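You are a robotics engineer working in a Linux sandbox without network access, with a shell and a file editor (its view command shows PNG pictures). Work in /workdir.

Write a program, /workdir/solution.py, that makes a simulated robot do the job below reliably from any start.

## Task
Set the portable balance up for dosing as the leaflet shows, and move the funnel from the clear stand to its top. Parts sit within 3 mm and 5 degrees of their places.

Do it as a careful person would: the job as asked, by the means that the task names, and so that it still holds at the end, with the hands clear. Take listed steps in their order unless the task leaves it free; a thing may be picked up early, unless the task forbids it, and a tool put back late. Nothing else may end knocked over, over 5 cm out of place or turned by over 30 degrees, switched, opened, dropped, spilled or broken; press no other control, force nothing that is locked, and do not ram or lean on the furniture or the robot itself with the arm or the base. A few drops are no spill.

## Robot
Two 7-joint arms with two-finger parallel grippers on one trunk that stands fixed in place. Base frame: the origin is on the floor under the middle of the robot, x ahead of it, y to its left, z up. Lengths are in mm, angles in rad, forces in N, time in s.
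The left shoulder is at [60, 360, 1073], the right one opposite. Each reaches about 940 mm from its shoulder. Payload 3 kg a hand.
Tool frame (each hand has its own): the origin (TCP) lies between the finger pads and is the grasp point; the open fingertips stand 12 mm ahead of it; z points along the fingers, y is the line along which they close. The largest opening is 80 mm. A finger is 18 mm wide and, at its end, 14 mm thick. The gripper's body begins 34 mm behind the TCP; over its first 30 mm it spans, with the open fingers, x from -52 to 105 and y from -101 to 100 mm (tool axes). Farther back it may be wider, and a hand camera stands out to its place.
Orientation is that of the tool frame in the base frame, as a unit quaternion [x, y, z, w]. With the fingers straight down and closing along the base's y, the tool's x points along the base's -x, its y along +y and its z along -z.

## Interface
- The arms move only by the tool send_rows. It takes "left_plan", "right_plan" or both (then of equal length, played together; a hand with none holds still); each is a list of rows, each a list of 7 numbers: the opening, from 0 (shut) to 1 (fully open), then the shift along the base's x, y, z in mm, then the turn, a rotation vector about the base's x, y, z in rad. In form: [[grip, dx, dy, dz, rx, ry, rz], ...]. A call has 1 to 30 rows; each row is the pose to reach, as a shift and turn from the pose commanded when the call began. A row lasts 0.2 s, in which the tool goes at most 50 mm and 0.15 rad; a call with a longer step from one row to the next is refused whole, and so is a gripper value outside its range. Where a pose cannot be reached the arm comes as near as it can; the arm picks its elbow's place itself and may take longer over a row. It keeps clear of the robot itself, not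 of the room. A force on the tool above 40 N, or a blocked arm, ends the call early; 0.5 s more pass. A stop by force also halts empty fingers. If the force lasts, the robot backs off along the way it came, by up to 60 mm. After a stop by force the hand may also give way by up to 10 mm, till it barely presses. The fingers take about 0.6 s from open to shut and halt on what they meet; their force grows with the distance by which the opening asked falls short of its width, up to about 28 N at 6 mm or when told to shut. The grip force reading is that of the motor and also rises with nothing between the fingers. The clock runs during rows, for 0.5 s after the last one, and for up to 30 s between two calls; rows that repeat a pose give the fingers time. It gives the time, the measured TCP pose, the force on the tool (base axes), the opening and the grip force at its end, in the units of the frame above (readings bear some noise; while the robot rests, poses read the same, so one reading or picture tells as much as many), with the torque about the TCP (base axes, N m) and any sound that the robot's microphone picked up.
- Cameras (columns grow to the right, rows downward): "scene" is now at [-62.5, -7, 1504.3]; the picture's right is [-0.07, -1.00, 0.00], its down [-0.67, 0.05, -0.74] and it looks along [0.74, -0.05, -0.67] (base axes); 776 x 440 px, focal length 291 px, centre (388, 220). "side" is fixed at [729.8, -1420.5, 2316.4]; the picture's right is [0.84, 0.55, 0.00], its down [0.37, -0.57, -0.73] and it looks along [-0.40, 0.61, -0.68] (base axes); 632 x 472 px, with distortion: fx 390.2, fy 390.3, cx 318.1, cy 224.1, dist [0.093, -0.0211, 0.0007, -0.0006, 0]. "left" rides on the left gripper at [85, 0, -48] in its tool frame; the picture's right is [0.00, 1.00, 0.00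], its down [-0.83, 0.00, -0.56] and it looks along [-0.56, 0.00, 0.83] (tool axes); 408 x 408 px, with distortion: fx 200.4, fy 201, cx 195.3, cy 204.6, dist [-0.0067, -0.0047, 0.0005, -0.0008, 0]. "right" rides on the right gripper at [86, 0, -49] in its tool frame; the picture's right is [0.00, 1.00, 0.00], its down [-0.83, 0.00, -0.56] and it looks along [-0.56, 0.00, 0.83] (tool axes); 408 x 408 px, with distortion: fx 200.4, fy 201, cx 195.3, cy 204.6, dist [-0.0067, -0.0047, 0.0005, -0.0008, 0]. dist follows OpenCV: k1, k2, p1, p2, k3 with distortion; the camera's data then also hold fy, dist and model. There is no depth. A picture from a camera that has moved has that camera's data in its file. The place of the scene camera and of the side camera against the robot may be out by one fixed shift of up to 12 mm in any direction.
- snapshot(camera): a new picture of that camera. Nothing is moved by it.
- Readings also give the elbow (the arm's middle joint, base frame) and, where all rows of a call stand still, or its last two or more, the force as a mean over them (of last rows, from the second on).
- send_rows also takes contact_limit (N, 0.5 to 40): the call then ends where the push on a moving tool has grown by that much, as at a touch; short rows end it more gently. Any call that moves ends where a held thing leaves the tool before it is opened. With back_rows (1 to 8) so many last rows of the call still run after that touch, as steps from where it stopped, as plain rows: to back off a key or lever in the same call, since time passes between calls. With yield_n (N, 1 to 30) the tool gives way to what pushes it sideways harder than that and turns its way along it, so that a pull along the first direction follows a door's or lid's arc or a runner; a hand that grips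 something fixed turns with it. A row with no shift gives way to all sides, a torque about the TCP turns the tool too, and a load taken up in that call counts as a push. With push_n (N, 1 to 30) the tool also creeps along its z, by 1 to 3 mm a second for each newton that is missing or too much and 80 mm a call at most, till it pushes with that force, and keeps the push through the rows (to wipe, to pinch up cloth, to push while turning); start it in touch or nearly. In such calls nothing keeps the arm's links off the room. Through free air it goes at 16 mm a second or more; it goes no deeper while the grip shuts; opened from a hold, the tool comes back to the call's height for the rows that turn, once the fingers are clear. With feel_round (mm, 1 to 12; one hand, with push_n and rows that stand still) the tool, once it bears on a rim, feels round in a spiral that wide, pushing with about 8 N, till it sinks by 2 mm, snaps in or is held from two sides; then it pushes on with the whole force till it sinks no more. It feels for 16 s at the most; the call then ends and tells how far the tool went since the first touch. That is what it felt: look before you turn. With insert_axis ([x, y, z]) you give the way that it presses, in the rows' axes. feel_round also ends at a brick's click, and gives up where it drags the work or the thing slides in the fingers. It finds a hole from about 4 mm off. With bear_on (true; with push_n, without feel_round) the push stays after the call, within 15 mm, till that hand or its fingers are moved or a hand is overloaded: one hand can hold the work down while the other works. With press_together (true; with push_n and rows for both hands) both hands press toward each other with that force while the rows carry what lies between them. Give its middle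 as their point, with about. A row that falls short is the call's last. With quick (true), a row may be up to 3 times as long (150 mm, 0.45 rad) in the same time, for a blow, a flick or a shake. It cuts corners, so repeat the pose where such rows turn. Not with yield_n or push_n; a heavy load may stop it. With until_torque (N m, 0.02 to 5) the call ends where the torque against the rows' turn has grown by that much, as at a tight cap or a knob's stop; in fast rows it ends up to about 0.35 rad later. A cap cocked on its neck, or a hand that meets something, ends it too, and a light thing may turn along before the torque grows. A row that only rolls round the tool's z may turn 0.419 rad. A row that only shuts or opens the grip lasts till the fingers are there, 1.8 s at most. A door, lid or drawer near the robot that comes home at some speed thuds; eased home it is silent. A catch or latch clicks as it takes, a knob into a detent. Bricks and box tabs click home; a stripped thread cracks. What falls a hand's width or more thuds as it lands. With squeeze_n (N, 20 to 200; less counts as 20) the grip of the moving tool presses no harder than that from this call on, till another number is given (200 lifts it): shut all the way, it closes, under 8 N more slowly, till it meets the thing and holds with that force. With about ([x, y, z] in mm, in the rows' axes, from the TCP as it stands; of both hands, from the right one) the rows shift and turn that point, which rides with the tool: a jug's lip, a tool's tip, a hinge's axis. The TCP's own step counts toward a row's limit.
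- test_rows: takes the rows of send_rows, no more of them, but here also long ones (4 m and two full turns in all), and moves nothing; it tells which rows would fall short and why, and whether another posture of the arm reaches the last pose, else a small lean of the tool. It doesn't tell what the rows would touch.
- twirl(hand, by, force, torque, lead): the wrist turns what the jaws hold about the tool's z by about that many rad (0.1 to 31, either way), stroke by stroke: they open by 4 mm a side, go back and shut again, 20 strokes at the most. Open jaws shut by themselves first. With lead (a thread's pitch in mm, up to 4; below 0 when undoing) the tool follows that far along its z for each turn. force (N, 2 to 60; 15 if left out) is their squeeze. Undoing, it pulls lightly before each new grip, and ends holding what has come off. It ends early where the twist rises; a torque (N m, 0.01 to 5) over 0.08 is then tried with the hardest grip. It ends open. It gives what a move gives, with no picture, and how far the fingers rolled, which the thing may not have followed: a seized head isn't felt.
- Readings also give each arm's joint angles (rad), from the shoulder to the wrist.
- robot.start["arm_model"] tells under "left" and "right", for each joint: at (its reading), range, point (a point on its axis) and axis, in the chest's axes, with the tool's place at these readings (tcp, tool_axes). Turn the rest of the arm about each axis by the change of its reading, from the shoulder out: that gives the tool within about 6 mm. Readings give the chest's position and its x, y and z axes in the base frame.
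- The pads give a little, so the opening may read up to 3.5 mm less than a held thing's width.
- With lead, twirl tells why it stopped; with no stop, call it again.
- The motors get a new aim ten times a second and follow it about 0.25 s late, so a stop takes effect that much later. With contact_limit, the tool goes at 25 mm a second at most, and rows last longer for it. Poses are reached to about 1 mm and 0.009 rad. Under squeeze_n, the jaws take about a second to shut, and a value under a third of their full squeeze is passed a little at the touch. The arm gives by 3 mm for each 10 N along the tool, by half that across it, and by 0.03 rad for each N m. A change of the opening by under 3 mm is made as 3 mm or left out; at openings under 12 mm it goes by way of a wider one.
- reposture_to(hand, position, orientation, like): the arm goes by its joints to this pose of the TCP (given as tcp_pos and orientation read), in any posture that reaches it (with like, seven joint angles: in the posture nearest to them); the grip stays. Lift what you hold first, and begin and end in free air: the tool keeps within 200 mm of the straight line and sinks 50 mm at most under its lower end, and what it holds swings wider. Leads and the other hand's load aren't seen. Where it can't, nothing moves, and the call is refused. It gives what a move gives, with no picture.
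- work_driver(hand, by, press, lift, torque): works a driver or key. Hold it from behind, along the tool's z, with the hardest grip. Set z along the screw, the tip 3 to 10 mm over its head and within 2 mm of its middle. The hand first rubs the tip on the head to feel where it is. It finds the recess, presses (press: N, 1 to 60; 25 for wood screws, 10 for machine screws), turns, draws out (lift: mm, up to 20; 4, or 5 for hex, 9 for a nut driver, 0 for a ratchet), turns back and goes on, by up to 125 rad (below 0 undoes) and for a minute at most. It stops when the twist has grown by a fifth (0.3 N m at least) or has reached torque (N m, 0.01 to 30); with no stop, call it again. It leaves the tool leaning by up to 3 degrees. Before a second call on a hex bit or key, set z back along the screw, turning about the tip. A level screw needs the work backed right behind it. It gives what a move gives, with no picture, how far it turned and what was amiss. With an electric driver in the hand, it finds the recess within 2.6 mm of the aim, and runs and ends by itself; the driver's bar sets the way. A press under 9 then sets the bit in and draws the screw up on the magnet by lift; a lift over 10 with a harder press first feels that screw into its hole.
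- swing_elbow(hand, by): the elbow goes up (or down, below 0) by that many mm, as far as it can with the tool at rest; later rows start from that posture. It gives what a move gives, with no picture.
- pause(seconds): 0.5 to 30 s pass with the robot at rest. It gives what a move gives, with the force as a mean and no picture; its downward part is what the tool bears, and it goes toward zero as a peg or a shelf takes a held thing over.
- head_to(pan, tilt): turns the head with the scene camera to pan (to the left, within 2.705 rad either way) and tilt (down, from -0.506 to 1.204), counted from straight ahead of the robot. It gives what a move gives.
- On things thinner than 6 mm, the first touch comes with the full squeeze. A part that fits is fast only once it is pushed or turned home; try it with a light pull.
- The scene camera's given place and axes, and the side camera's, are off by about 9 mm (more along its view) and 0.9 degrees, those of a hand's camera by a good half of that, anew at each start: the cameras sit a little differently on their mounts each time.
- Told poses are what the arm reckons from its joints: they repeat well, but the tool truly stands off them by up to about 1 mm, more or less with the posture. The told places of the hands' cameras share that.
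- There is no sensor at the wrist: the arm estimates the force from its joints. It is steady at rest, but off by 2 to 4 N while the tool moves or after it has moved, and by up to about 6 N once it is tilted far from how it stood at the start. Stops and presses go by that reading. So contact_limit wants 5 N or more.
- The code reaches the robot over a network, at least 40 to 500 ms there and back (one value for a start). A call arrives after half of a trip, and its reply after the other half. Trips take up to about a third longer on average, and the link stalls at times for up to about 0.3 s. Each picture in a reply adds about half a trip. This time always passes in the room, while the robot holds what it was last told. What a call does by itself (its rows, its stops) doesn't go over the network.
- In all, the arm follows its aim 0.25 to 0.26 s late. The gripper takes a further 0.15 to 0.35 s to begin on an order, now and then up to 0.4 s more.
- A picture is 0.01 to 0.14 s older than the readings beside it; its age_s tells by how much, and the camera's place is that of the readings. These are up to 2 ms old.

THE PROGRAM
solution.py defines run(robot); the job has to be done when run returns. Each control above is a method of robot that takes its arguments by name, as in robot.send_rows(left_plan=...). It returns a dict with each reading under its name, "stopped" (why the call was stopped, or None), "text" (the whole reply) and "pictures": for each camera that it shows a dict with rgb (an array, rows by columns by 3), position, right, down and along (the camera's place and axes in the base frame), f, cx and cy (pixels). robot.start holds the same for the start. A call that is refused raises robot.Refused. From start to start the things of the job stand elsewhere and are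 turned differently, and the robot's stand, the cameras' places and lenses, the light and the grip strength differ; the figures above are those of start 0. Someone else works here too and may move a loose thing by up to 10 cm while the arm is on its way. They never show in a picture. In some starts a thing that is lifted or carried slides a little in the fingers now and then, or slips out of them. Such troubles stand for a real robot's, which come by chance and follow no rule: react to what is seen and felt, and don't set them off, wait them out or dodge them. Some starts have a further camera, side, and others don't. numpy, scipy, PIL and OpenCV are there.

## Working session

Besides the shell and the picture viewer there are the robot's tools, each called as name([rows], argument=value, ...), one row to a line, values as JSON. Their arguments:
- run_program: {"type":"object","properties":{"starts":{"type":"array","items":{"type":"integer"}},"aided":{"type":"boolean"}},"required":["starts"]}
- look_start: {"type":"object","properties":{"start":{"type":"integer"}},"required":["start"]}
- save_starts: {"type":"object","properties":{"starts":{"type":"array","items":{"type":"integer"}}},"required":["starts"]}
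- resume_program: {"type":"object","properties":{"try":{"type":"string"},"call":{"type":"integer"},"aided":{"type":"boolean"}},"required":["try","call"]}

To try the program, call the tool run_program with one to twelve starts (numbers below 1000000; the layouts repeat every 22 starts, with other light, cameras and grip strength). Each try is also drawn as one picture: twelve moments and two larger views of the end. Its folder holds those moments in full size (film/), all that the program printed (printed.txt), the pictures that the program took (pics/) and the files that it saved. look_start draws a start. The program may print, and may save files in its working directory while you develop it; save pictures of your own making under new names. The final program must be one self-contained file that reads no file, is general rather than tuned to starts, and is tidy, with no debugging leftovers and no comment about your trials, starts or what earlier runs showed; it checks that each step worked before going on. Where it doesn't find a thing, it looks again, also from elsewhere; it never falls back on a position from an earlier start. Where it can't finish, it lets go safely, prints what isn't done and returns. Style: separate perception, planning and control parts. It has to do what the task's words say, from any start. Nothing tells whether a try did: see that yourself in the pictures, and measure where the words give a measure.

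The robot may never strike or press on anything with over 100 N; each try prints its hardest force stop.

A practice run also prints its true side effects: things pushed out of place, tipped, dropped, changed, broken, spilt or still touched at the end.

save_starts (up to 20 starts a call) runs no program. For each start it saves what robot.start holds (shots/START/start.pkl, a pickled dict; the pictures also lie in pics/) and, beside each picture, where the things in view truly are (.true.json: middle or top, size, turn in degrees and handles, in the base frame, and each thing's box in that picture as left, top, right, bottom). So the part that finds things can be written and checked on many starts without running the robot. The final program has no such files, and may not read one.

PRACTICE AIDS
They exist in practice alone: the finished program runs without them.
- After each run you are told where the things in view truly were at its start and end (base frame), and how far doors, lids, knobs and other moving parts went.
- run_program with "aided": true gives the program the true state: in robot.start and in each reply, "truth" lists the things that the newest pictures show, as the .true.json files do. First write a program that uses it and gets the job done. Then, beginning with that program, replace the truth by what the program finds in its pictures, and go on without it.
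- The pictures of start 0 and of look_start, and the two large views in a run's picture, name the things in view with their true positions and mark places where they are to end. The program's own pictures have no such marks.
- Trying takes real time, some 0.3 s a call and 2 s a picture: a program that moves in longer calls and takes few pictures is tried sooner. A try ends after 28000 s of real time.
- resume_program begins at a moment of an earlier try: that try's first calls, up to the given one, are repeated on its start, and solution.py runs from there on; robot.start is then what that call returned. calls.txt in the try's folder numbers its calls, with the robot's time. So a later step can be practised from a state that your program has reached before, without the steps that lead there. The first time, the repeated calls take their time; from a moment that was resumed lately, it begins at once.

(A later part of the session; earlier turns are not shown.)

```bash
cd /workdir && cat src/d_perception_core.py src/e_fit.py src/e_scene.py
```

```text
# ======================================================================================
# Perception
# ======================================================================================

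@dataclass(eq=False)
class Thing:
    shape: Shape
    pose: np.ndarray

    @property
    def position(self):
        return self.pose[:3, 3]

    def hides(self, points, eye, grown):
        local = inverse(self.pose)
        points, eye = apply(local, points), apply(local, eye[None])
        hidden = np.zeros(len(points), bool)
        for solid in self.shape.solids:
            hidden |= solid.cuts(points, eye, grown)
        return hidden


class Load:
    """A held thing and its pose in the tool frame: as it was meant, as it was taken, and now."""

    def __init__(self, thing, meant, in_hand):
        self.thing, self.meant = thing, meant
        self.taken = self.in_hand = self.between_pads(in_hand)

    def between_pads(self, in_hand):
        """The pads centre the thing, and let it slide and swivel only in their own plane."""
        slip = twist_between(np.eye(4), in_hand @ inverse(self.meant))
        return nudged(np.eye(4), slip * (1, 0, 1, 0, 1, 0)) @ self.meant


def joined(store, contents):
    """One thing that stands for a store with what it holds."""
    members = [(thing.shape, inverse(store.pose) @ thing.pose) for thing in (store, *contents)]
    return Thing(Shape(store.shape.name, store.shape.solids, [moved(shape.edges, pose) for shape, pose in members],
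                       marks=[moved(shape.marks, pose) for shape, pose in members]), store.pose)


class View:
    """A picture, the camera that took it and what stood in its way."""

    def __init__(self, camera, picture, mount, blockers=()):
        self.camera, self.blockers = camera, list(blockers)
        axes = np.array([picture[k] for k in ("right", "down", "along")], float).T
        self.told = frame(picture["position"], Rotation.from_matrix(axes).as_matrix())
        self.pose = self.told @ mount
        self.focal = np.array([picture["f"], picture.get("fy", picture["f"])], float)
        self.middle = np.array([picture["cx"], picture["cy"]], float)
        self.lens = np.array(picture.get("dist", np.zeros(5)), float)
        rgb = np.asarray(picture["rgb"], np.float32)[..., :3]
        self.size = np.array(rgb.shape[1::-1])
        self.rgb = rgb / self.white_point(rgb)

    @staticmethod
    def white_point(rgb):
        """The colour of the bright, plain surfaces that fill most of a picture."""
        pixels = rgb[::3, ::3].reshape(-1, 3)
        brightness = pixels.sum(axis=1)
        low, high = np.percentile(brightness, (50, 90))
        return np.median(pixels[(brightness >= low) & (brightness <= high)], axis=0).clip(20)

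    @property
    def eye(self):
        return self.pose[:3, 3]

    def project(self, points):
        """Pixels of points in the base frame, and their depths."""
        local = (points - self.eye) @ self.pose[:3, :3]
        depth = local[..., 2]
        x, y = np.moveaxis((local[..., :2] / np.maximum(depth, 1.0)[..., None]).clip(-2, 2), -1, 0)
        k1, k2, p1, p2, k3 = self.lens
        r2 = x * x + y * y
        radial = 1 + r2 * (k1 + r2 * (k2 + r2 * k3))
        flat = np.stack([x * radial + 2 * p1 * x * y + p2 * (r2 + 2 * x * x),
                         y * radial + 2 * p2 * x * y + p1 * (r2 + 2 * y * y)], axis=-1)
        return flat * self.focal + self.middle, depth

    def shows(self, pixels, depth, margin=3):
        return (depth > 20) & (pixels > margin).all(-1) & (pixels < self.size - 1 - margin).all(-1)

    def clear(self, points, others=()):
        """Whether each point is in the picture, with nothing opaque before it and no finger just behind it."""
        seen = self.shows(*self.project(points))
        behind = points + 40 * unit(points - self.eye)
        for things, ends, grown in ((self.blockers, behind, 2.5), (others, points, -0.5)):
            for thing in things:
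                if thing.shape.opaque and seen.any():
                    seen[seen] = ~thing.hides(ends[seen], self.eye, grown)
        return seen

    def edges_of(self, thing, others=()):
        """The thing's edges that this view should show, in the base frame."""
        edges = moved(thing.shape.edges_seen_from(apply(inverse(thing.pose), self.eye)), thing.pose)
        return edges[self.clear(edges["point"], [o for o in others if o is not thing])]

    def across(self, edges):
        """For each edge point: its pixel, the outward normal in the picture, how far the pixel moves
        along that normal for a step of the point, and the pixels for each mm along the edge."""
        pixels, _ = self.project(edges["point"])
        slope = (self.project(edges["point"][:, None] + 0.01 * np.eye(3))[0] - pixels[:, None]) / 0.01
        tangent = np.einsum("nk,nkc->nc", edges["tangent"], slope)
        normal = unit(tangent[:, ::-1] * (1, -1))
        gradient = np.einsum("nkc,nc->nk", slope, normal)
        sign = np.where((gradient * edges["outward"]).sum(axis=1) < 0, -1, 1)[:, None]
        return pixels, normal * sign, gradient * sign, np.linalg.norm(tangent, axis=1)

    def sample(self, pixels):
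        pixels = pixels.astype(np.float32)
        return cv2.remap(self.rgb, pixels[..., 0], pixels[..., 1], cv2.INTER_LINEAR,
                         borderMode=cv2.BORDER_REPLICATE)


# For each cue, the mix of red, green and blue that is high on the thing's side of an edge.
CUE_MIX = np.array([[0, 0, 0], [-1 / 3] * 3, [1 / 3] * 3, [-1.2, 1.2, 0], [1, -1, 0], [-1.2, 0.85, 0]])
PROFILE_STEP = 0.5
FAINTEST_EDGE = 0.007
FINEST_DETAIL = 0.8


def edge_responses(view, edges, pixels, normals, scale, reach):
    """How well the picture matches each edge point at offsets along its normal, up to reach pixels."""
    grain = max(FINEST_DETAIL * np.median(scale), 1)
    half_width = np.maximum(edges["width"] * scale / grain / 2, 1.0) / PROFILE_STEP
    n = int((reach / grain + 1.5) / PROFILE_STEP)
    pad = int(half_width.max()) + 6
    offsets = np.arange(-n - pad, n + pad + 1) * PROFILE_STEP * grain
    line = pixels[:, None] + offsets[:, None] * normals[:, None]
    sideways = (normals[:, ::-1] * (grain, -grain))[:, None]
    profile = sum(view.sample(line + k * sideways) for k in (-1, 0, 1)) / 3
    linked = ((np.linalg.norm(np.diff(edges["point"], axis=0), axis=1) < 1.5 * EDGE_SPACING)
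              & ((normals[1:] * normals[:-1]).sum(axis=1) > 0.9))
    for _ in range(3):
        evened = np.diff(profile, axis=0) * linked[:, None, None] / 3
        profile[:-1] += evened
        profile[1:] -= evened
    slope = gaussian_filter1d(profile, 0.7 / PROFILE_STEP, axis=1, order=1) / PROFILE_STEP
    fall = -np.einsum("nsc,nc->ns", slope, CUE_MIX[edges["cue"]])
    fall = np.where((edges["cue"] == ANY)[:, None], np.sqrt((slope ** 2).mean(axis=2)), fall)
    index = np.arange(pad, pad + 2 * n + 1)[None]
    half = np.round(half_width).astype(int)[:, None]
    ridge = (np.take_along_axis(fall, index + half, 1) - np.take_along_axis(fall, index - half, 1)) / 2
    return offsets[index[0]], np.where((edges["width"] > 0)[:, None], ridge, fall[:, index[0]])


def match_edges(view, edges, tolerance):
    """Seeks each edge point in the picture, within some tolerance (pixels) of its expected place.

    Gives the offsets found (nan for none), their weights, and the gradients of View.across."""
    pixels, normals, gradient, stretch = view.across(edges)
    offsets, response = edge_responses(view, edges, pixels, normals,
                                       np.linalg.norm(gradient, axis=1), 2 * tolerance)
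    before, at, after = response[:, :-2], response[:, 1:-1], response[:, 2:]
    peak = (at > before) & (at >= after) & (at > FAINTEST_EDGE)
    merit = np.where(peak, at * np.exp(-0.5 * (offsets[1:-1] / tolerance) ** 2), 0)
    best = (np.arange(len(edges)), merit.argmax(axis=1))
    before, at, after = before[best], at[best], after[best]
    fine = 0.5 * (before - after) / np.minimum(before - 2 * at + after, -1e-9)
    found = np.where(peak[best], offsets[1:-1][best[1]] + (offsets[1] - offsets[0]) * fine, np.nan)
    firmness = at.clip(1e-6) ** 2 / (at.clip(1e-6) ** 2 + (2.5 * FAINTEST_EDGE) ** 2)
    return found, firmness * np.minimum(stretch, 1.0), gradient


def slack(shift, turn_by, pivot=np.eye(4)):
    """How far a pose may be off: shifts along and turns about the axes of a pivot in the thing's own
    frame. The result is the covariance of the thing's twist."""
    axes = pivot[:3, :3]
    lever = np.block([[axes, np.cross(pivot[:3, 3], axes.T).T], [0 * axes, axes]])
    spread = lever * np.r_[np.broadcast_to(shift, 3), np.radians(np.broadcast_to(turn_by, 3))]
    return spread @ spread.T


ON_BENCH = slack((8, 8, 0.05), (0.01, 0.01, 8))
IN_RACK, LOOSE_IN_RACK = slack((0.3, 0.5, 0.05), (0.5, 0.01, 0.5)), slack((3, 0.5, 0.05), (1.5, 0.01, 0.5))
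VIEW_SLACK, LONE_VIEW_SLACK = slack(0.6, 0.1), slack(1.2, 0.2)
MOUNT_SLACK = slack((5, 5, 8), 0.6)
BENCH_SLACK = 15.0
EDGE_BIAS, SHAPE_ERROR = 0.4, 1.2
COARSE_TO_FINE = (6, 4, 2.5, 1.5, 1, 0.5)


def pixel_slopes(pose, points, gradient):
    """How each edge point's pixel moves along its normal when the pose is nudged."""
    gradient = gradient @ pose[:3, :3]
    return np.c_[gradient, np.cross(apply(inverse(pose), points), gradient)]


def pixel_tolerance(view, thing, tolerance):
    return float(np.clip(tolerance * view.focal[0] / distance(view.pose, thing.pose), 1, 12))


def fit(views, slacks, others=(), tolerances=COARSE_TO_FINE, view_slack=None, mounts=None):
    """Moves the things, each within about its slack, till their edges lie on those in the pictures.

    Blur may make a thing look a little too large or too small in each view, which is allowed for.
    With a slack of their own, the views give a little, too. With mounts, these and the height of the
    bench are fitted as well, and the result is how much higher the bench is than it was taken to be."""
    things = list(slacks)
    scene = things + [other for other in others if other not in slacks]
    priors = {thing: (thing.pose, slacks[thing]) for thing in things}
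    if view_slack is not None:
        priors.update({view: (np.eye(4), view_slack) for view in views})
    if mounts:
        priors.update({camera: (np.eye(4), MOUNT_SLACK) for camera in mounts})
    columns = {key: slice(6 * i, 6 * i + 6) for i, key in enumerate(priors)}
    sightings = list(itertools.product(views, things))
    stiffness = block_diag(*[np.linalg.inv(given) for _, given in priors.values()], BENCH_SLACK ** -2,
                           np.eye(len(sightings)) / EDGE_BIAS ** 2)
    state = np.zeros(6 * len(priors) + 1)
    view_poses = {view: view.told if mounts else view.pose for view in views}

    def current(key):
        return nudged(priors[key][0], state[columns[key]]) if key in priors else np.eye(4)

    def update():
        for thing in things:
            thing.pose = raised(current(thing), state[-1])
        for view in views:
            view.pose = view_poses[view] @ current(view.camera) @ current(view)

    for camera in mounts or ():
        state[columns[camera]] = twist_between(np.eye(4), mounts[camera])
    for tolerance in tolerances:
        blocks = []
        for i, (view, thing) in enumerate(sightings):
            edges = view.edges_of(thing, scene)
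            if len(edges) < 6:
                continue
            pixels = pixel_tolerance(view, thing, tolerance)
            found, weight, gradient = match_edges(view, edges, pixels)
            slopes = np.zeros((len(edges), len(stiffness)))
            noise = np.hypot(1, SHAPE_ERROR * np.linalg.norm(gradient, axis=1))
            slopes[:, len(state) + i] = (edges["width"] == 0) * noise
            slopes[:, columns[thing]] = pixel_slopes(thing.pose, edges["point"], gradient)
            for key in {view, view.camera} & set(priors):
                slopes[:, columns[key]] = -pixel_slopes(view.pose, edges["point"], gradient)
            slopes[:, len(state) - 1] = gradient[:, 2] if mounts else 0
            seen = np.isfinite(found)
            blocks.append((slopes[seen], found[seen], (weight / noise ** 2)[seen], np.full(seen.sum(), 0.6 * pixels)))
        if not blocks:
            break
        slopes, found, weight, scatter = map(np.concatenate, zip(*blocks))
        step, pull = np.zeros(len(stiffness)), stiffness[:, :len(state)] @ state
        for loose in (3, 1.5, 1, 1):
            weighted = slopes.T * (weight / (1 + ((found - slopes @ step) / (loose * scatter)) ** 2))
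            step = np.linalg.solve(weighted @ slopes + stiffness, weighted @ found - pull)
        state += step[:len(state)]
        update()
    for camera in mounts or ():
        mounts[camera] = current(camera)
    return state[-1]


def support(views, thing, others=()):
    """The share of the thing's edges that the pictures show just where they should be."""
    matched, expected = 0.0, 0.0
    for view in views:
        edges = view.edges_of(thing, others)
        if len(edges):
            pixels = pixel_tolerance(view, thing, 0.7)
            found, weight, _ = match_edges(view, edges, pixels)
            matched += np.nansum(weight * np.exp(-(found / pixels) ** 2))
            expected += np.minimum(view.across(edges)[3], 1).sum()
    return matched / (expected + 10)


MAP_STEP = 2.0
DIRECTIONS = 16
CLEAR_CONTRAST = 0.05


def mark_maps(views, grid, cue, width, tolerance):
    """For each direction, a map of how plainly the views show a mark on the level grid of points."""
    total, count = np.zeros((DIRECTIONS, *grid.shape[:2]), np.float32), 0.5
    window = np.ones((2 * round(tolerance / MAP_STEP) + 1,) * 2, np.uint8)
    for view in views:
        coarse = grid[::4, ::4]
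        seen = view.clear(coarse.reshape(-1, 3)).reshape(coarse.shape[:2]).astype(np.float32)
        seen = cv2.resize(cv2.erode(seen, np.ones((3, 3))), grid.shape[1::-1], interpolation=cv2.INTER_NEAREST)
        image = cv2.GaussianBlur(view.sample(view.project(grid)[0]) @ CUE_MIX[cue].astype(np.float32), (0, 0), 0.6)

        def beside(angle):
            offset = (width / 2 + 3) / MAP_STEP * np.array([np.sin(angle), np.cos(angle)])
            return cv2.warpAffine(image, np.c_[np.eye(2), -offset], image.shape[::-1],
                                  borderMode=cv2.BORDER_REPLICATE)

        around = [beside(2 * np.pi * k / DIRECTIONS) for k in range(DIRECTIONS)]
        for k in range(DIRECTIONS):
            out, left, back, right = (around[(k + i * DIRECTIONS // 4) % DIRECTIONS] for i in range(4))
            contrast = image - np.maximum(out, back) if width else back - out
            contrast = np.maximum(contrast - 0.7 * np.abs(left - right), 0)
            total[k] += seen * cv2.dilate(contrast / (contrast + CLEAR_CONTRAST), window)
        count = count + seen
    return total / count


def search(views, shape, foot, area, tolerance, most=5):
    """The likeliest upright poses of the shape, with its foot at that height and within the area
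    (least and greatest x and y). Its marks may lie off by the tolerance."""
    pad = int(np.hypot(*shape.marks["point"][:, :2].T).max() / MAP_STEP) + 2
    xs, ys = (np.arange(low - pad * MAP_STEP, high + pad * MAP_STEP, MAP_STEP) for low, high in area)
    yaws = np.arange(0, shape.period or 1, 4.0)
    size = len(xs) - 2 * pad, len(ys) - 2 * pad
    scores = np.zeros((len(yaws), *size), np.float32)
    kinds = np.c_[shape.marks["point"][:, 2], shape.marks["cue"], shape.marks["width"]].round(1)
    for kind in np.unique(kinds, axis=0):
        marks = shape.marks[(kinds == kind).all(axis=1)]
        marks = marks[::len(marks) // 48 + 1]
        grid = np.stack(np.meshgrid(xs, ys, [foot + kind[0]], indexing="ij"), axis=-1)[:, :, 0]
        maps = mark_maps(views, grid, int(kind[1]), kind[2], tolerance)
        normals = np.cross(marks["tangent"], Z) if kind[2] else marks["outward"]
        for score, yaw in zip(scores, yaws):
            cells = np.round(apply(upright((0, 0, 0), yaw), marks["point"])[:, :2] / MAP_STEP).astype(int) + pad
            angles = np.degrees(np.arctan2(normals[:, 1], normals[:, 0])) + yaw
            for (i, j), k in zip(cells, np.round(angles * DIRECTIONS / 360).astype(int) % DIRECTIONS):
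                score += maps[k, i:i + size[0], j:j + size[1]] / len(marks)
    best = cv2.GaussianBlur(scores.max(axis=0), (0, 0), 1.0)
    peaks = np.argwhere(best == maximum_filter(best, size=15))
    peaks = sorted(peaks, key=lambda peak: -best[tuple(peak)])[:most]
    return [upright((xs[i + pad], ys[j + pad], foot), yaws[scores[:, i, j].argmax()]) for i, j in peaks]




USUAL_BENCH_HEIGHT = 725.0
WORK_AREA = ((520, 1040), (-520, 420))
TOLERANCE = (3.0, 5.0)
# The support that a thing needs to count as seen; glass shows fewer of its edges.
ENOUGH_SUPPORT = {"balance": 0.35, "lid": 0.42, "rack": 0.35, "pane": 0.3, "pan": 0.3, "cup": 0.36,
                  "funnel": 0.19, "vial": 0.27}


class Scene:
    """What is known of the bench and the things on it, and of how the cameras sit on the hands."""

    def __init__(self):
        self.bench = USUAL_BENCH_HEIGHT
        self.mounts = {"left": np.eye(4), "right": np.eye(4)}
        self.waiting = {shape: [Thing(shape, np.eye(4))] for shape in WAITING_HEIGHT}
        self.waiting[PANE] = [Thing(PANE, slot) for slot in RACK_SLOTS]
        self.balance, self.rack = self.waiting[BALANCE][0], self.waiting[RACK][0]
        self.stand = Thing(STAND, np.eye(4))
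        self.unfound = [self.waiting[shape][0] for shape in WAITING_HEIGHT]
        self.seated = {}

    @property
    def things(self):
        return [*itertools.chain(*self.waiting.values()), *self.seated.values(), self.stand]

    def obstacles(self, *left_out):
        furniture = [Thing(shape, frame(self.bench * Z)) for shape in (BENCH, BACK_OF_BENCH)]
        return [thing for thing in self.things if thing not in left_out] + furniture

    def holder_of(self, seat):
        return next(thing for thing in (self.balance, *self.seated.values()) if thing.shape is seat.holder)

    def place_of(self, seat):
        return self.holder_of(seat).pose @ seat.pose

    def company(self, thing):
        """The things that move when this one is moved."""
        groups = ([self.balance, *self.seated.values()], [self.rack, *self.waiting[PANE]],
                  [self.stand, *self.waiting[CUP], *self.waiting[FUNNEL]])
        return next((group for group in groups if thing in group), [thing])

    def move(self, thing, pose):
        step = pose @ inverse(thing.pose)
        for member in self.company(thing):
            member.pose = step @ member.pose

    def stand_in(self, thing):
        """A copy of the thing to try poses with; the rack's has the panes in it."""
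        return joined(thing, self.waiting[PANE]) if thing is self.rack else Thing(thing.shape, thing.pose)

    def is_seen(self, views, thing, others=None):
        return support(views, thing, others or self.things) >= ENOUGH_SUPPORT[thing.shape.name]

    def calibrate(self, views):
        """Fits the cameras' mounts and the bench's height to the things that are easy to see."""
        for view in views:
            view.pose = view.told @ self.mounts[view.camera]
        plain = []
        for shape in (BALANCE, RACK, LID, PAN, CUP):
            model = self.stand_in(self.waiting[shape][0]).shape
            plain += [Thing(model, pose) for pose in
                      search(views, model, self.bench + WAITING_HEIGHT[shape], WORK_AREA, 4, 1)]
        for tolerances in ((8, 6, 4, 3, 2), (2, 1.5, 1, 1)):
            self.bench += fit(views, dict.fromkeys(plain, ON_BENCH), (), tolerances, VIEW_SLACK, self.mounts)
            plain = [thing for thing in plain if self.is_seen(views, thing, plain)]

    def seek(self, views, thing):
        """Searches the whole work area for a waiting thing."""
        if thing.shape is PANE:
            return self.seek_pane(views, thing)
        model, heights, known = self.stand_in(thing).shape, [WAITING_HEIGHT[thing.shape]], thing not in self.unfound
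        heights += OTHER_HEIGHTS.get(thing.shape, ()) if known else ()
        poses = [pose for height in heights for pose in search(views, model, self.bench + height, WORK_AREA, 1.5, 8)]
        pose = self.best_of(views, thing, poses + known * [thing.pose], ON_BENCH)
        if pose is None:
            return False
        pose = nearest_like(model, pose, thing.pose)
        if thing is self.rack or known and abs(pose[2, 3] - thing.position[2]) < 5:
            self.move(thing, pose)
        thing.pose = pose
        if not known:
            self.unfound.remove(thing)
            if thing.shape in (CUP, FUNNEL):
                self.place_stand()
        return True

    def seek_pane(self, views, pane):
        """Searches for the rack, and then for the pane in the slots that no other pane takes up."""
        self.seek(views, self.rack)
        slots = [self.rack.pose @ slot for slot in RACK_SLOTS]
        free = [slot for slot in slots
                if all(distance(slot, other.pose) > 15 for other in self.waiting[PANE] if other is not pane)]
        pose = self.best_of(views, pane, free, LOOSE_IN_RACK)
        if pose is not None:
            pane.pose = pose
        return pose is not None

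    def best_of(self, views, thing, guesses, freedom):
        """The thing's pose, refined from the best of the guesses; None if the views bear none of them out."""
        model, others = self.stand_in(thing).shape, self.obstacles(thing)
        trials = [Thing(model, guess) for guess in guesses]
        for trial in trials:
            fit(views, {trial: freedom}, others, COARSE_TO_FINE[1:])
        best = max(trials, key=lambda trial: support(views, trial, others))
        return best.pose if self.is_seen(views, best, others) else None

    def confirm(self, views, thing):
        """Refines a waiting thing's pose, if the views show it about where it was."""
        if thing.shape is PANE:
            self.confirm(views, self.rack)
        trial, others = self.stand_in(thing), self.obstacles(thing)
        if thing.shape is PANE:
            fit(views, {trial: IN_RACK}, others, COARSE_TO_FINE[2:])
        else:
            fit(views, {trial: ON_BENCH}, others, view_slack=LONE_VIEW_SLACK)
        if distance(trial.pose, thing.pose) > 8 or not self.is_seen(views, trial, others):
            return False
        if thing in (self.balance, self.rack):
            self.move(thing, trial.pose)
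        thing.pose = trial.pose
        return True

    def place_stand(self):
        """Infers the clear stand from the cup and the funnel in it."""
        cup, funnel = self.waiting[CUP][0].position, self.waiting[FUNNEL][0].position
        (x, y, _), line = (cup + funnel) / 2, cup - funnel
        self.stand.pose = upright((x, y, self.bench), np.degrees(np.arctan2(line[1], line[0])))

    def measure_held(self, views, load, tool, seat):
        """Fits the held part together with its holder, so that the errors common to both drop out."""
        part, holder = load.thing, self.holder_of(seat)
        in_fingers = slack((2, 0.5, 3), (0.2, 0.6, 0.15), inverse(load.taken))
        trials = [Thing(part.shape, raised(tool @ load.taken, -slide)) for slide in range(0, 26, 5)]
        for trial in trials:
            fit(views, {trial: in_fingers}, self.things, COARSE_TO_FINE[1:-1])
        best = max(trials, key=lambda trial: support(views, trial, self.things))
        part.pose = tool @ load.between_pads(inverse(tool) @ best.pose)
        slacks = {self.balance: slack((1.5, 1.5, 0.3), (0.1, 0.1, 1)), part: in_fingers}
        slacks.setdefault(holder, slack((1.5, 1.5, 0.7), (0.2, 0.2, 1)))
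        before = self.balance.pose
        fit(views, slacks, self.things, COARSE_TO_FINE[1:], VIEW_SLACK)
        self.balance.pose = upright((*self.balance.position[:2], before[2, 3]), yaw_of(self.balance.pose))
        load.in_hand = inverse(tool) @ part.pose
        return self.is_seen(views, part) and self.is_seen(views, holder, self.things + [part])

    def measure_seated(self, views, part, seat):
        """How far a part that was let go lies from its seat, in mm and degrees; inf if it isn't there."""
        part.pose = nearest_like(part.shape, self.place_of(seat), part.pose)
        middle = frame(part.shape.height / 2 * Z)
        fit(views, {self.balance: slack((1.5, 1.5, 0.05), (0.01, 0.01, 1)), part: slack(3, 3, middle)},
            self.things, view_slack=VIEW_SLACK)
        if not self.is_seen(views, part):
            return np.inf, np.inf
        miss = twist_between(nearest_like(part.shape, self.place_of(seat), part.pose) @ middle, part.pose @ middle)
        return sizes(miss)


def nearest_like(shape, place, pose):
    """Of the poses in which the shape fills the place alike, the one that is turned most like the pose."""
    relative = place[:3, :3].T @ pose[:3, :3]
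    spin = np.degrees(np.arctan2(relative[1, 0] - relative[0, 1], relative[0, 0] + relative[1, 1]))
    return place @ upright((0, 0, 0), spin - wrap(spin, shape.period) if shape.period else spin)
```

```bash
cd /workdir && cat src/f_planning_core.py src/f_planning_more.py src/g_control.py
```

```text
# ======================================================================================
# Planning
# ======================================================================================

SIDE_SIGN = {"left": 1, "right": -1}
FINGERS_DOWN = np.diag([-1.0, 1.0, -1.0])
CAMERA_IN_TOOL = frame((85.5, 0, -48.5), np.array([[0, 1, 0], [-0.8265, 0, -0.563], [-0.563, 0, 0.8265]]).T)
CAMERA_PITCH = 34.3
UPPER_ARM, LOWER_ARM, WRIST_OFFSET, TOOL_LENGTH = 326.6, 392.8, 88.0, 207.0
ROLL_RANGE = (-192, 100)
FOREARM_KINK, LEAST_BEND, LEAST_STRETCH = 12.0, 15.0, 330.0


def tool_turn(heading, tilt, lean=0.0):
    """The tool's orientation. Untilted, the fingers point down and the camera looks toward the
    heading. The tilt swings the fingers toward the heading, about the line along which they close."""
    return Rotation.from_euler("ZYX", (heading, -tilt, lean), degrees=True).as_matrix() @ FINGERS_DOWN


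def looking_at(target, away, heading, pitch):
    """The tool pose that has its camera that far from the target, pitched that far from straight down."""
    rotation = tool_turn(heading, pitch - CAMERA_PITCH)
    camera = frame(rotation=rotation) @ CAMERA_IN_TOOL
    return frame(target - away * camera[:3, 2] - camera[:3, 3], rotation)


def forearm_thing(wrist, elbow):
    axis = unit(elbow - wrist)
    across = unit(np.cross(Z, axis))
    return Thing(FOREARM, frame(wrist, np.c_[across, np.cross(axis, across), axis]))


class Reach:
    """Where one arm can go with its elbow up."""

    def __init__(self, side, shoulder):
        self.sign, self.shoulder = SIDE_SIGN[side], np.asarray(shoulder, float)

    def spare(self, pose):
        """How much farther the arm could stretch."""
        to_shoulder = self.shoulder - apply(pose, -TOOL_LENGTH * Z)
        axial = to_shoulder @ pose[:3, 2]
        radial = np.sqrt(max(to_shoulder @ to_shoulder - axial ** 2, 0))
        return UPPER_ARM + LOWER_ARM - np.hypot(axial, radial - WRIST_OFFSET)

    def wrist_and_elbow(self, pose, rounds=2):
        flange, axis = apply(pose, -TOOL_LENGTH * Z), pose[:3, 2]
        elbow = self.shoulder
        for _ in range(rounds):
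            back = elbow - flange
            wrist = flange + WRIST_OFFSET * unit(back - (back @ axis) * axis)
            line = wrist - self.shoulder
            length = np.linalg.norm(line)
            part = (UPPER_ARM ** 2 - LOWER_ARM ** 2 + length ** 2) / (2 * length)
            up = unit(Z - line * line[2] / length ** 2)
            elbow = self.shoulder + part * line / length + np.sqrt(max(UPPER_ARM ** 2 - part ** 2, 0)) * up
        return wrist, elbow

    def angles(self, pose):
        """Heading, tilt and lean of the tool, with the heading counted the way that the wrist rolls."""
        heading, pitch, lean = Rotation.from_matrix(pose[:3, :3] @ FINGERS_DOWN).as_euler("ZYX", degrees=True)
        line = pose[:3, 3] - self.shoulder
        middle = np.degrees(np.arctan2(line[1], line[0])) + self.sign * np.mean(ROLL_RANGE)
        return np.array([middle + wrap(heading - middle), -pitch, lean])

    def allows(self, pose, spare):
        """Whether the pose is in reach, with the wrist's joints away from their ends."""
        if self.spare(pose) < spare:
            return False
        wrist, elbow = self.wrist_and_elbow(pose)
        outward = unit(unit(wrist - elbow) + unit(wrist - self.shoulder)) @ pose[:3, :3]
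        middle = np.mean(ROLL_RANGE)
        roll = middle + wrap(-self.sign * np.degrees(np.arctan2(outward[1], -outward[0])) - middle)
        return (ROLL_RANGE[0] < roll < ROLL_RANGE[1] and outward[2] < np.cos(np.radians(20))
                and np.linalg.norm(wrist - self.shoulder) > LEAST_STRETCH)

    def bend(self, pose):
        """The angle by which the hand hangs below the forearm's line. Near zero, the wrist may flip."""
        forearm = unit(np.subtract(*self.wrist_and_elbow(pose, 1)))
        below = unit(forearm * forearm[2] - Z)
        return np.degrees(np.arctan2(pose[:3, 2] @ below, pose[:3, 2] @ forearm)) - FOREARM_KINK

    def eased(self, pose):
        """The pose with as much of its tilt taken back as keeps the wrist from flipping."""
        heading, tilt, lean = self.angles(pose)
        poses = (frame(pose[:3, 3], tool_turn(heading, share * tilt, lean)) for share in np.linspace(1, 0, 26))
        return next((pose for pose in poses if self.bend(pose) > LEAST_BEND), pose)

    def line(self, start, end, step=25.0, swing=6.0):
        """Poses from start (left out) to end, at most a step and a swing apart."""
        first, last = self.angles(start), self.angles(end)
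        n = int(max(distance(start, end) / step, np.linalg.norm(last - first) / swing)) + 1
        return [frame(start[:3, 3] + k * (end - start)[:3, 3], tool_turn(*(first + k * (last - first))))
                for k in np.arange(1, n + 1) / n]


FULL_OPENING = 80.0
SPARE_REACH = 10.0
SAFE_GAP = 15.0
ARM_GAP = 60.0
CRUISING_HEIGHT = 177.0
AWKWARD = 9.0
STANDS_ALONE = (PAN, VIAL, LID, CUP)


def clearance(movers, obstacles, enough):
    """The least gap between the movers and the obstacles, as far as it is under what is enough."""
    least = enough
    for mover, obstacle in itertools.product(movers, obstacles):
        relative = inverse(obstacle.pose) @ mover.pose
        centres = apply(relative, mover.shape.centres)
        for solid in obstacle.shape.solids:
            for i in np.flatnonzero(solid.gap(centres) - mover.shape.radii < least):
                least = min(least, solid.gap(apply(relative, mover.shape.solids[i].skin)).min())
    return least


def arm_bodies(reach, pose, opening, load=None):
    bodies = [Thing(hand_shape(round(opening)), pose), forearm_thing(*reach.wrist_and_elbow(pose))]
    return bodies + ([Thing(load.thing.shape, pose @ load.in_hand)] if load else [])


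def clear_paths(reach, start, end, opening, load, obstacles, other_arm, step, swing):
    """Clear ways between two poses, the best first: straight, or else higher up and nearer to the shoulder."""
    def gaps(pose):
        bodies = arm_bodies(reach, pose, opening, load)
        return np.array([clearance(bodies, obstacles, SAFE_GAP), clearance(bodies, other_arm, ARM_GAP)])

    def via(pose, height, pull):
        back = unit((reach.shoulder - pose[:3, 3]) * (1, 1, 0))
        return shifted(pose, pull * back + (height - pose[2, 3]) * Z)

    def through(stops):
        return [pose for a, b in zip(stops, stops[1:]) if not np.allclose(a, b, atol=1e-4)
                for pose in reach.line(a, b, step, swing)] or [end]

    if gaps(end)[1] < ARM_GAP / 2:
        return
    needed = np.minimum(gaps(start), gaps(end)) - 2
    ways = [[]]
    for lift, pull in sorted(itertools.product((0, 25, 50, 90, 150), (0, 40, 90, 160)), key=sum):
        height = max(start[2, 3], end[2, 3]) + lift
        ways.append([via(start, height, 0), via(start, height, pull), via(end, height, pull), via(end, height, 0)])
        ways.append(ways[-1][1:3])
    for vias in ways:
        path = through([start, *map(reach.eased, through([start, *vias, end])), end])
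        if (all(reach.allows(pose, SPARE_REACH / 2) for pose in path[2:])
                and all((gaps(pose) >= needed).all() for pose in path)):
            yield path


@dataclass(frozen=True)
class Grip:
    """How a part is held: its width between the pads, the opening to come and go with, the least
    heights on the part of the fingertips and of the palm, and the places along the part that may be used."""
    width: float
    opening: float
    tips: float
    palm: float = 0.0
    offsets: tuple = (0,)

    def is_met_by(self, width):
        return max(self.width - 4.5, 1) < width < self.width + 2.5

    def tool_pose(self, spin, tilt, offset):
        rotation, cos, sin = tool_turn(0, tilt), np.cos(np.radians(tilt)), abs(np.sin(np.radians(tilt)))
        pads = max(self.tips + 8.5 * cos + 9 * sin, self.palm - 37.5 * cos + 14 * sin)
        return upright((0, 0, 0), spin) @ frame(offset * X + pads * Z - 3.5 * rotation[:, 2], rotation)


ROUND_OFFSETS = (0, 4, -4, 8, -8, 11, -11)
GRIPS = {PAN: Grip(33, 52, 15.5), VIAL: Grip(24.5, 44, 20), PANE: Grip(3, 20, 67, 106, (0, 12, -12, 24, -24)),
         LID: Grip(49, 70, 15.5, 0, ROUND_OFFSETS), CUP: Grip(48, 66, 24, 0, ROUND_OFFSETS), FUNNEL: Grip(55, 72, 76)}


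def grasp_depth(shape, grasp):
    """How far the fingertips reach down past the part's top."""
    return shape.height - apply(grasp, [(9, 0, 12), (-9, 0, 12)])[:, 2].min()


@dataclass
class Transfer:
    """A way for one arm to move one part: the grasp is the tool's pose on the part, and the source and
    the goal are the part's poses, turned in one of the ways in which it looks the same."""
    cost: float
    reach: Reach
    part: Thing
    grasp: np.ndarray
    source: np.ndarray
    goal: np.ndarray


def station_cost(reach, pose, top, opening, obstacles):
    """How awkward it is to come straight down to the pose from the top height; inf if it can't be done."""
    high = raised(pose, max(top - pose[2, 3], 0))
    spare = min(reach.spare(pose), reach.spare(high))
    if spare < SPARE_REACH / 2 or not (reach.allows(pose, 0) and reach.allows(high, 0)):
        return np.inf
    gap = 12.0
    for height in np.arange(pose[2, 3], high[2, 3], 35.0):
        hand, forearm = arm_bodies(reach, raised(pose, height - pose[2, 3]), opening)
        gap = min(clearance([hand], obstacles, gap), clearance([forearm], obstacles, gap + 8) - 8)
        if gap < 0.5:
            return np.inf
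    tightness = 3 * max(3 - gap, 0) + max(SPARE_REACH - spare, 0)
    return (max(35 - spare, 0) / 15) ** 2 + ((12 - gap) / 5) ** 2 + tightness + abs(reach.angles(pose)[0]) / 300


def plan_transfer(reach, part, place, obstacles, bench, best_yet=np.inf):
    """The least awkward transfer of the part to the place, or None. A round part is best put in with
    the hand facing ahead, so that the other hand can watch from the side."""
    shape, grip = part.shape, GRIPS[part.shape]
    alike = [upright((0, 0, 0), yaw) for yaw in np.arange(0, 360, shape.period or 7.5)]
    spins = np.arange(0, 90, 15) if shape is LID else (0,)
    ways = [((tilt / 25) ** 2 + (offset / (24 if shape is PANE else 4)) ** 2, spin, tilt, offset)
            for spin in spins for tilt in range(-50, 51, 5) for offset in grip.offsets]
    best = None
    for cost, *way in sorted(ways):
        grasp, ends = grip.tool_pose(*way), []
        for pose in (place, part.pose):
            if cost >= best_yet:
                break
            top = max(bench + CRUISING_HEIGHT, pose[2, 3] + 50) + grasp[2, 3]
            own = arm_bodies(reach, pose @ grasp, grip.opening)[:1]
            if clearance(own, [Thing(shape, pose)], 2) < 2:
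                break
            costs = [station_cost(reach, pose @ turned @ grasp, top, grip.opening, obstacles) for turned in alike]
            if pose is place and not shape.period:
                costs += 3 * np.array([(pose @ turned @ grasp)[0, 1] ** 2 for turned in alike])
            cost += min(costs)
            ends.append(pose @ alike[np.argmin(costs)])
        if len(ends) == 2 and cost < best_yet:
            best_yet, best = cost, Transfer(cost, reach, part, grasp, ends[1], ends[0])
    return best


def best_transfer(reaches, parts, place, scene):
    """The best transfer of one of the parts to the place, by the nearer arm if it can; or None."""
    best = None
    for reach in sorted(reaches, key=lambda reach: np.linalg.norm(reach.shoulder - parts[0].position)):
        for part in parts:
            best = plan_transfer(reach, part, place, scene.obstacles(part), scene.bench,
                                 best.cost - 0.2 if best else np.inf) or best
        if best:
            break
    return best


def plan_halfway(reaches, part, place, scene, most_cost):
    """A transfer to a free spot on the bench from which the part is easily taken on to the place, or None."""
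    beside = [thing for thing in scene.obstacles(part) if thing.shape is not BENCH]
    spots = [Thing(part.shape, upright((x, y, scene.bench), yaw_of(part.pose)))
             for x in range(610, 771, 40) for y in range(-380, 301, 40)]
    spots = [spot for spot in spots if clearance([spot], beside, 35) >= 35]
    for spot in sorted(spots, key=lambda spot: distance(spot.pose, part.pose))[:12]:
        if any(plan_transfer(reach, spot, place, scene.obstacles(part), scene.bench, AWKWARD / 2) for reach in reaches):
            first = best_transfer(reaches, [part], spot.pose, scene)
            return first if first and first.cost < most_cost else None
    return None


def plan_step(reaches, seat, scene):
    """A transfer of a part to the seat or else halfway to it (or None), and whether it goes the whole way."""
    parts, place = scene.waiting[seat.part], scene.place_of(seat)
    direct = best_transfer(reaches, parts, place, scene)
    cost = direct.cost if direct else np.inf
    if cost > AWKWARD and seat.part in STANDS_ALONE:
        halfway = plan_halfway(reaches, parts[0], place, scene, cost - 4)
        if halfway:
            return halfway, False
    return direct, True


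def plan_drag(reach, lid, obstacles):
    """The tool's pose for pressing the shut fingertips on the near rim of a lid that is out of reach,
    and a shift that draws the lid nearer; or None."""
    back = unit((reach.shoulder - lid.position) * (1, 1, 0))
    spots = apply(lid.pose, [61 * (u + k * v) + PLATE * Z for u, v in SIDES for k in np.linspace(-1, 1, 9)])
    spot, heading = max(spots, key=lambda spot: spot @ back), np.degrees(np.arctan2(-back[1], -back[0]))
    presses = [frame(spot, tool_turn(heading + 180, -tilt)) @ frame((9, 0, -12)) for tilt in range(20, 51, 5)]
    beside = [thing for thing in obstacles if thing.shape is not BENCH]
    needed = clearance([lid], beside, 6) - 1
    for length, swing in itertools.product((70, 45, 25), (0, 20, -20, 40, -40)):
        shift = length * turn(Z, swing) @ back
        costs = [sum(station_cost(reach, pose, press[2, 3] + 40, 0, obstacles)
                     for pose in (press, shifted(press, shift))) for press in presses]
        if min(costs) < np.inf and clearance([Thing(LID, shifted(lid.pose, shift))], beside, needed) >= needed:
            return presses[np.argmin(costs)], shift
    return None


def view_poses(reach, target, crossing, sights, obstacles, other_arm):
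    """Tool poses, the best first, from which the camera sees the sights about the target, looking well
    across the heading that is given as crossing."""
    def oddness(away, heading, pitch):
        return (((away - 240) / 90) ** 2 + ((pitch - 60) / 18) ** 2 + ((heading + reach.sign * 50) / 80) ** 2
                + (max(65 - abs(wrap(heading - crossing, 180)), 0) / 15) ** 2)

    choices = itertools.product(range(220, 461, 40), -reach.sign * np.arange(-40, 151, 8), range(40, 81, 10))
    opaque, ready = [thing for thing in obstacles + other_arm if thing.shape.opaque], []
    for odd, choice in sorted((oddness(*choice), choice) for choice in choices):
        while ready and ready[0][0] <= odd:
            yield looking_at(target, *heapq.heappop(ready)[1])
        pose = looking_at(target, *choice)
        if not reach.allows(pose, 2 * SPARE_REACH) or reach.bend(pose) < 0:
            continue
        bodies = arm_bodies(reach, pose, FULL_OPENING)
        if clearance(bodies, obstacles, 35) >= 35 and clearance(bodies, other_arm, ARM_GAP) >= ARM_GAP:
            hidden = np.any([thing.hides(sights, (pose @ CAMERA_IN_TOOL)[:3, 3], -1) for thing in opaque], axis=0)
            heapq.heappush(ready, (odd + 15 * hidden.mean(), choice))
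    for _, choice in sorted(ready):
        yield looking_at(target, *choice)


MOST_BALANCE_SHIFT, MOST_BALANCE_TURN = 43.0, 20.0
AMPLE_REACH = 28.0
BALANCE_MIDDLE = np.array([-30.0, 0, 0])


def pane_reach(reach, balance):
    """The reach that the arm has to spare at the farthest pane, with the balance in that pose."""
    grasps = [GRIPS[PANE].tool_pose(spin, tilt, -24) for spin in (0, 180) for tilt in (20, 30)]
    return min(max(reach.spare(balance @ seat.pose @ grasp) for grasp in grasps)
               for seat in SEATS if seat.part is PANE)


def sliding(start, end, step):
    """Upright poses from start (left out) to end."""
    swing = wrap(yaw_of(end) - yaw_of(start))
    n = int((distance(start, end) + abs(swing)) / step) + 1
    return [upright(start[:3, 3] + k * (end - start)[:3, 3], yaw_of(start) + k * swing)
            for k in np.arange(1, n + 1) / n]


def plan_balance_move(reach, balance, home, obstacles):
    """A pose near the balance's home that it can slide to, and that brings all its slots into reach."""
    options = []
    for shift, bearing, swing in itertools.product(np.linspace(0, MOST_BALANCE_SHIFT, 8), range(0, 360, 10),
                                                   np.linspace(-1, 1, 17) * MOST_BALANCE_TURN):
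        pose = upright(home[:3, 3] + turn(Z, bearing) @ (shift * X), yaw_of(home) + swing)
        middle_shift = np.linalg.norm(apply(pose, BALANCE_MIDDLE) - apply(home, BALANCE_MIDDLE))
        if middle_shift <= MOST_BALANCE_SHIFT and (pose - home)[:2, 3] @ (reach.shoulder - home[:3, 3])[:2] >= 0:
            options.append((min(pane_reach(reach, pose), AMPLE_REACH) - shift / 50 - abs(swing) / 10, pose))
    needed = min(clearance([balance], obstacles, 9) - 1, 8)
    for _, pose in sorted(options, key=lambda option: -option[0]):
        if all(clearance([Thing(BALANCE, step)], obstacles, needed) >= needed
               for step in sliding(balance.pose, pose, 10)[::-1]):
            return pose
    return balance.pose


def post_grasp(sign, tilt):
    """The tool's pose on the balance for holding the front post on the left (1) or the right (-1)."""
    middle = (POST_INNER + POST_OUTER) / 2
    return frame((-middle, sign * middle, POST_TOP - 13), tool_turn(-sign * 90, tilt))


def balance_between(left_tool, right_tool, bench):
    """The balance's pose when the hands hold its front posts."""
    left, right = left_tool[:3, 3], right_tool[:3, 3]
    x, y, _ = (left + right) / 2
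    yaw = np.degrees(np.arctan2(right[0] - left[0], left[1] - right[1]))
    return upright((x, y, bench), yaw) @ frame((POST_INNER + POST_OUTER) / 2 * X)


# ======================================================================================
# Control
# ======================================================================================

MOST_ROWS = 30
GENTLE_CONTACT, FIRM_CONTACT = 7.0, 12.0


class Trouble(Exception):
    """A step went wrong, and may be tried again."""


class Stuck(Exception):
    """The job can't be finished."""


class Arm:
    """One arm: what it was last told and what it last reported."""

    def __init__(self, robot, side):
        self.robot, self.side = robot, side
        start = robot.start
        chest = frame(start["chest position"], np.array(start["chest axes"]).T)
        self.reach = Reach(side, apply(chest, start["arm_model"][side]["point"][0]))
        self.read(start)
        self.aim, self.opening = self.pose, self.width
        self.load = None

    def read(self, reply):
        def reading(name):
            return np.array(reply[f"{self.side}_{name}"], float)
        self.pose = frame(reading("tcp_pos"), Rotation.from_quat(reading("orientation")).as_matrix())
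        self.width, self.force, self.elbow = float(reading("grip_width")), reading("ft_force"), reading("elbow")

    def row_to(self, pose):
        return [float(v) for v in (self.opening / FULL_OPENING, *(pose - self.aim)[:3, 3],
                                   *rotvec(pose[:3, :3] @ self.aim[:3, :3].T))]

    def bodies(self):
        wrist, _ = self.reach.wrist_and_elbow(self.pose)
        return [Thing(hand_shape(round(self.width)), self.pose), forearm_thing(wrist, self.elbow)]

    @property
    def lost_load(self):
        return self.load is not None and not GRIPS[self.load.thing.shape].is_met_by(self.width)

    def can_follow(self, path):
        """Asks the robot whether its joints allow the path, from the posture that the arm is in."""
        rows = np.array([self.row_to(pose) for pose in path[::-1][::len(path) // MOST_ROWS + 1][::-1]])
        for last, row in zip(rows, rows[1:]):
            if np.linalg.norm(row[4:] - last[4:]) > np.pi:
                row[4:] -= 2 * np.pi * unit(row[4:])
        return "fall short" not in self.robot.test_rows(**{f"{self.side}_plan": rows.tolist()})["text"]

    def feel_to(self, pose, step, limit=GENTLE_CONTACT):
        """Moves along a line, easing in and out. Tells whether it got there without meeting anything."""
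        path = self.reach.line(self.aim, pose, step, max(step / 4, 1))
        ease_in = self.reach.line(self.aim, path[0], step / 2, max(step / 8, 1))[:-1]
        return drive({self: ease_in + path + path[-1:]}, limit)

    def move_to(self, pose, step=5.0, limit=FIRM_CONTACT):
        if not self.feel_to(pose, step, limit):
            raise Trouble(f"the {self.side} arm met something")

    def settle(self, pose):
        """Moves to the pose, and takes out what is left between it and the measured one."""
        self.move_to(pose)
        for _ in range(3):
            miss = twist_between(self.pose, pose)
            if np.linalg.norm(miss[:3]) < 0.6 and np.degrees(np.linalg.norm(miss[3:])) < 0.25:
                break
            self.move_to(nudged(self.aim, miss))

    def set_opening(self, opening):
        self.opening = float(np.clip(opening, 0, FULL_OPENING))
        drive({self: [self.aim] * 3})


def drive(paths, limit=None):
    """Takes each arm through its poses, one a row and all together. Tells whether they got there."""
    length = max(map(len, paths.values()))
    paths = {arm: list(path) + [path[-1]] * (length - len(path)) for arm, path in paths.items()}
    robot = next(iter(paths)).robot
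    for first in range(0, length, MOST_ROWS):
        parts = {arm: path[first:first + MOST_ROWS] for arm, path in paths.items()}
        plans = {f"{arm.side}_plan": [arm.row_to(pose) for pose in part] for arm, part in parts.items()}
        try:
            reply = robot.send_rows(**plans, **({"contact_limit": limit} if limit else {}))
        except robot.Refused as refusal:
            raise Trouble(f"a move was refused: {refusal}") from refusal
        arrived = not reply["stopped"]
        for arm, part in parts.items():
            arm.read(reply)
            miss = twist_between(arm.pose, part[-1])
            on_aim = np.linalg.norm(miss[:3]) < 12 and np.linalg.norm(miss[3:]) < 0.08
            arm.aim = part[-1] if on_aim and not reply["stopped"] else arm.pose
            arrived &= on_aim
            if arm.lost_load:
                raise Trouble(f"the {arm.load.thing.shape.name} slipped out of the fingers")
        if not arrived:
            return False
    return True
```

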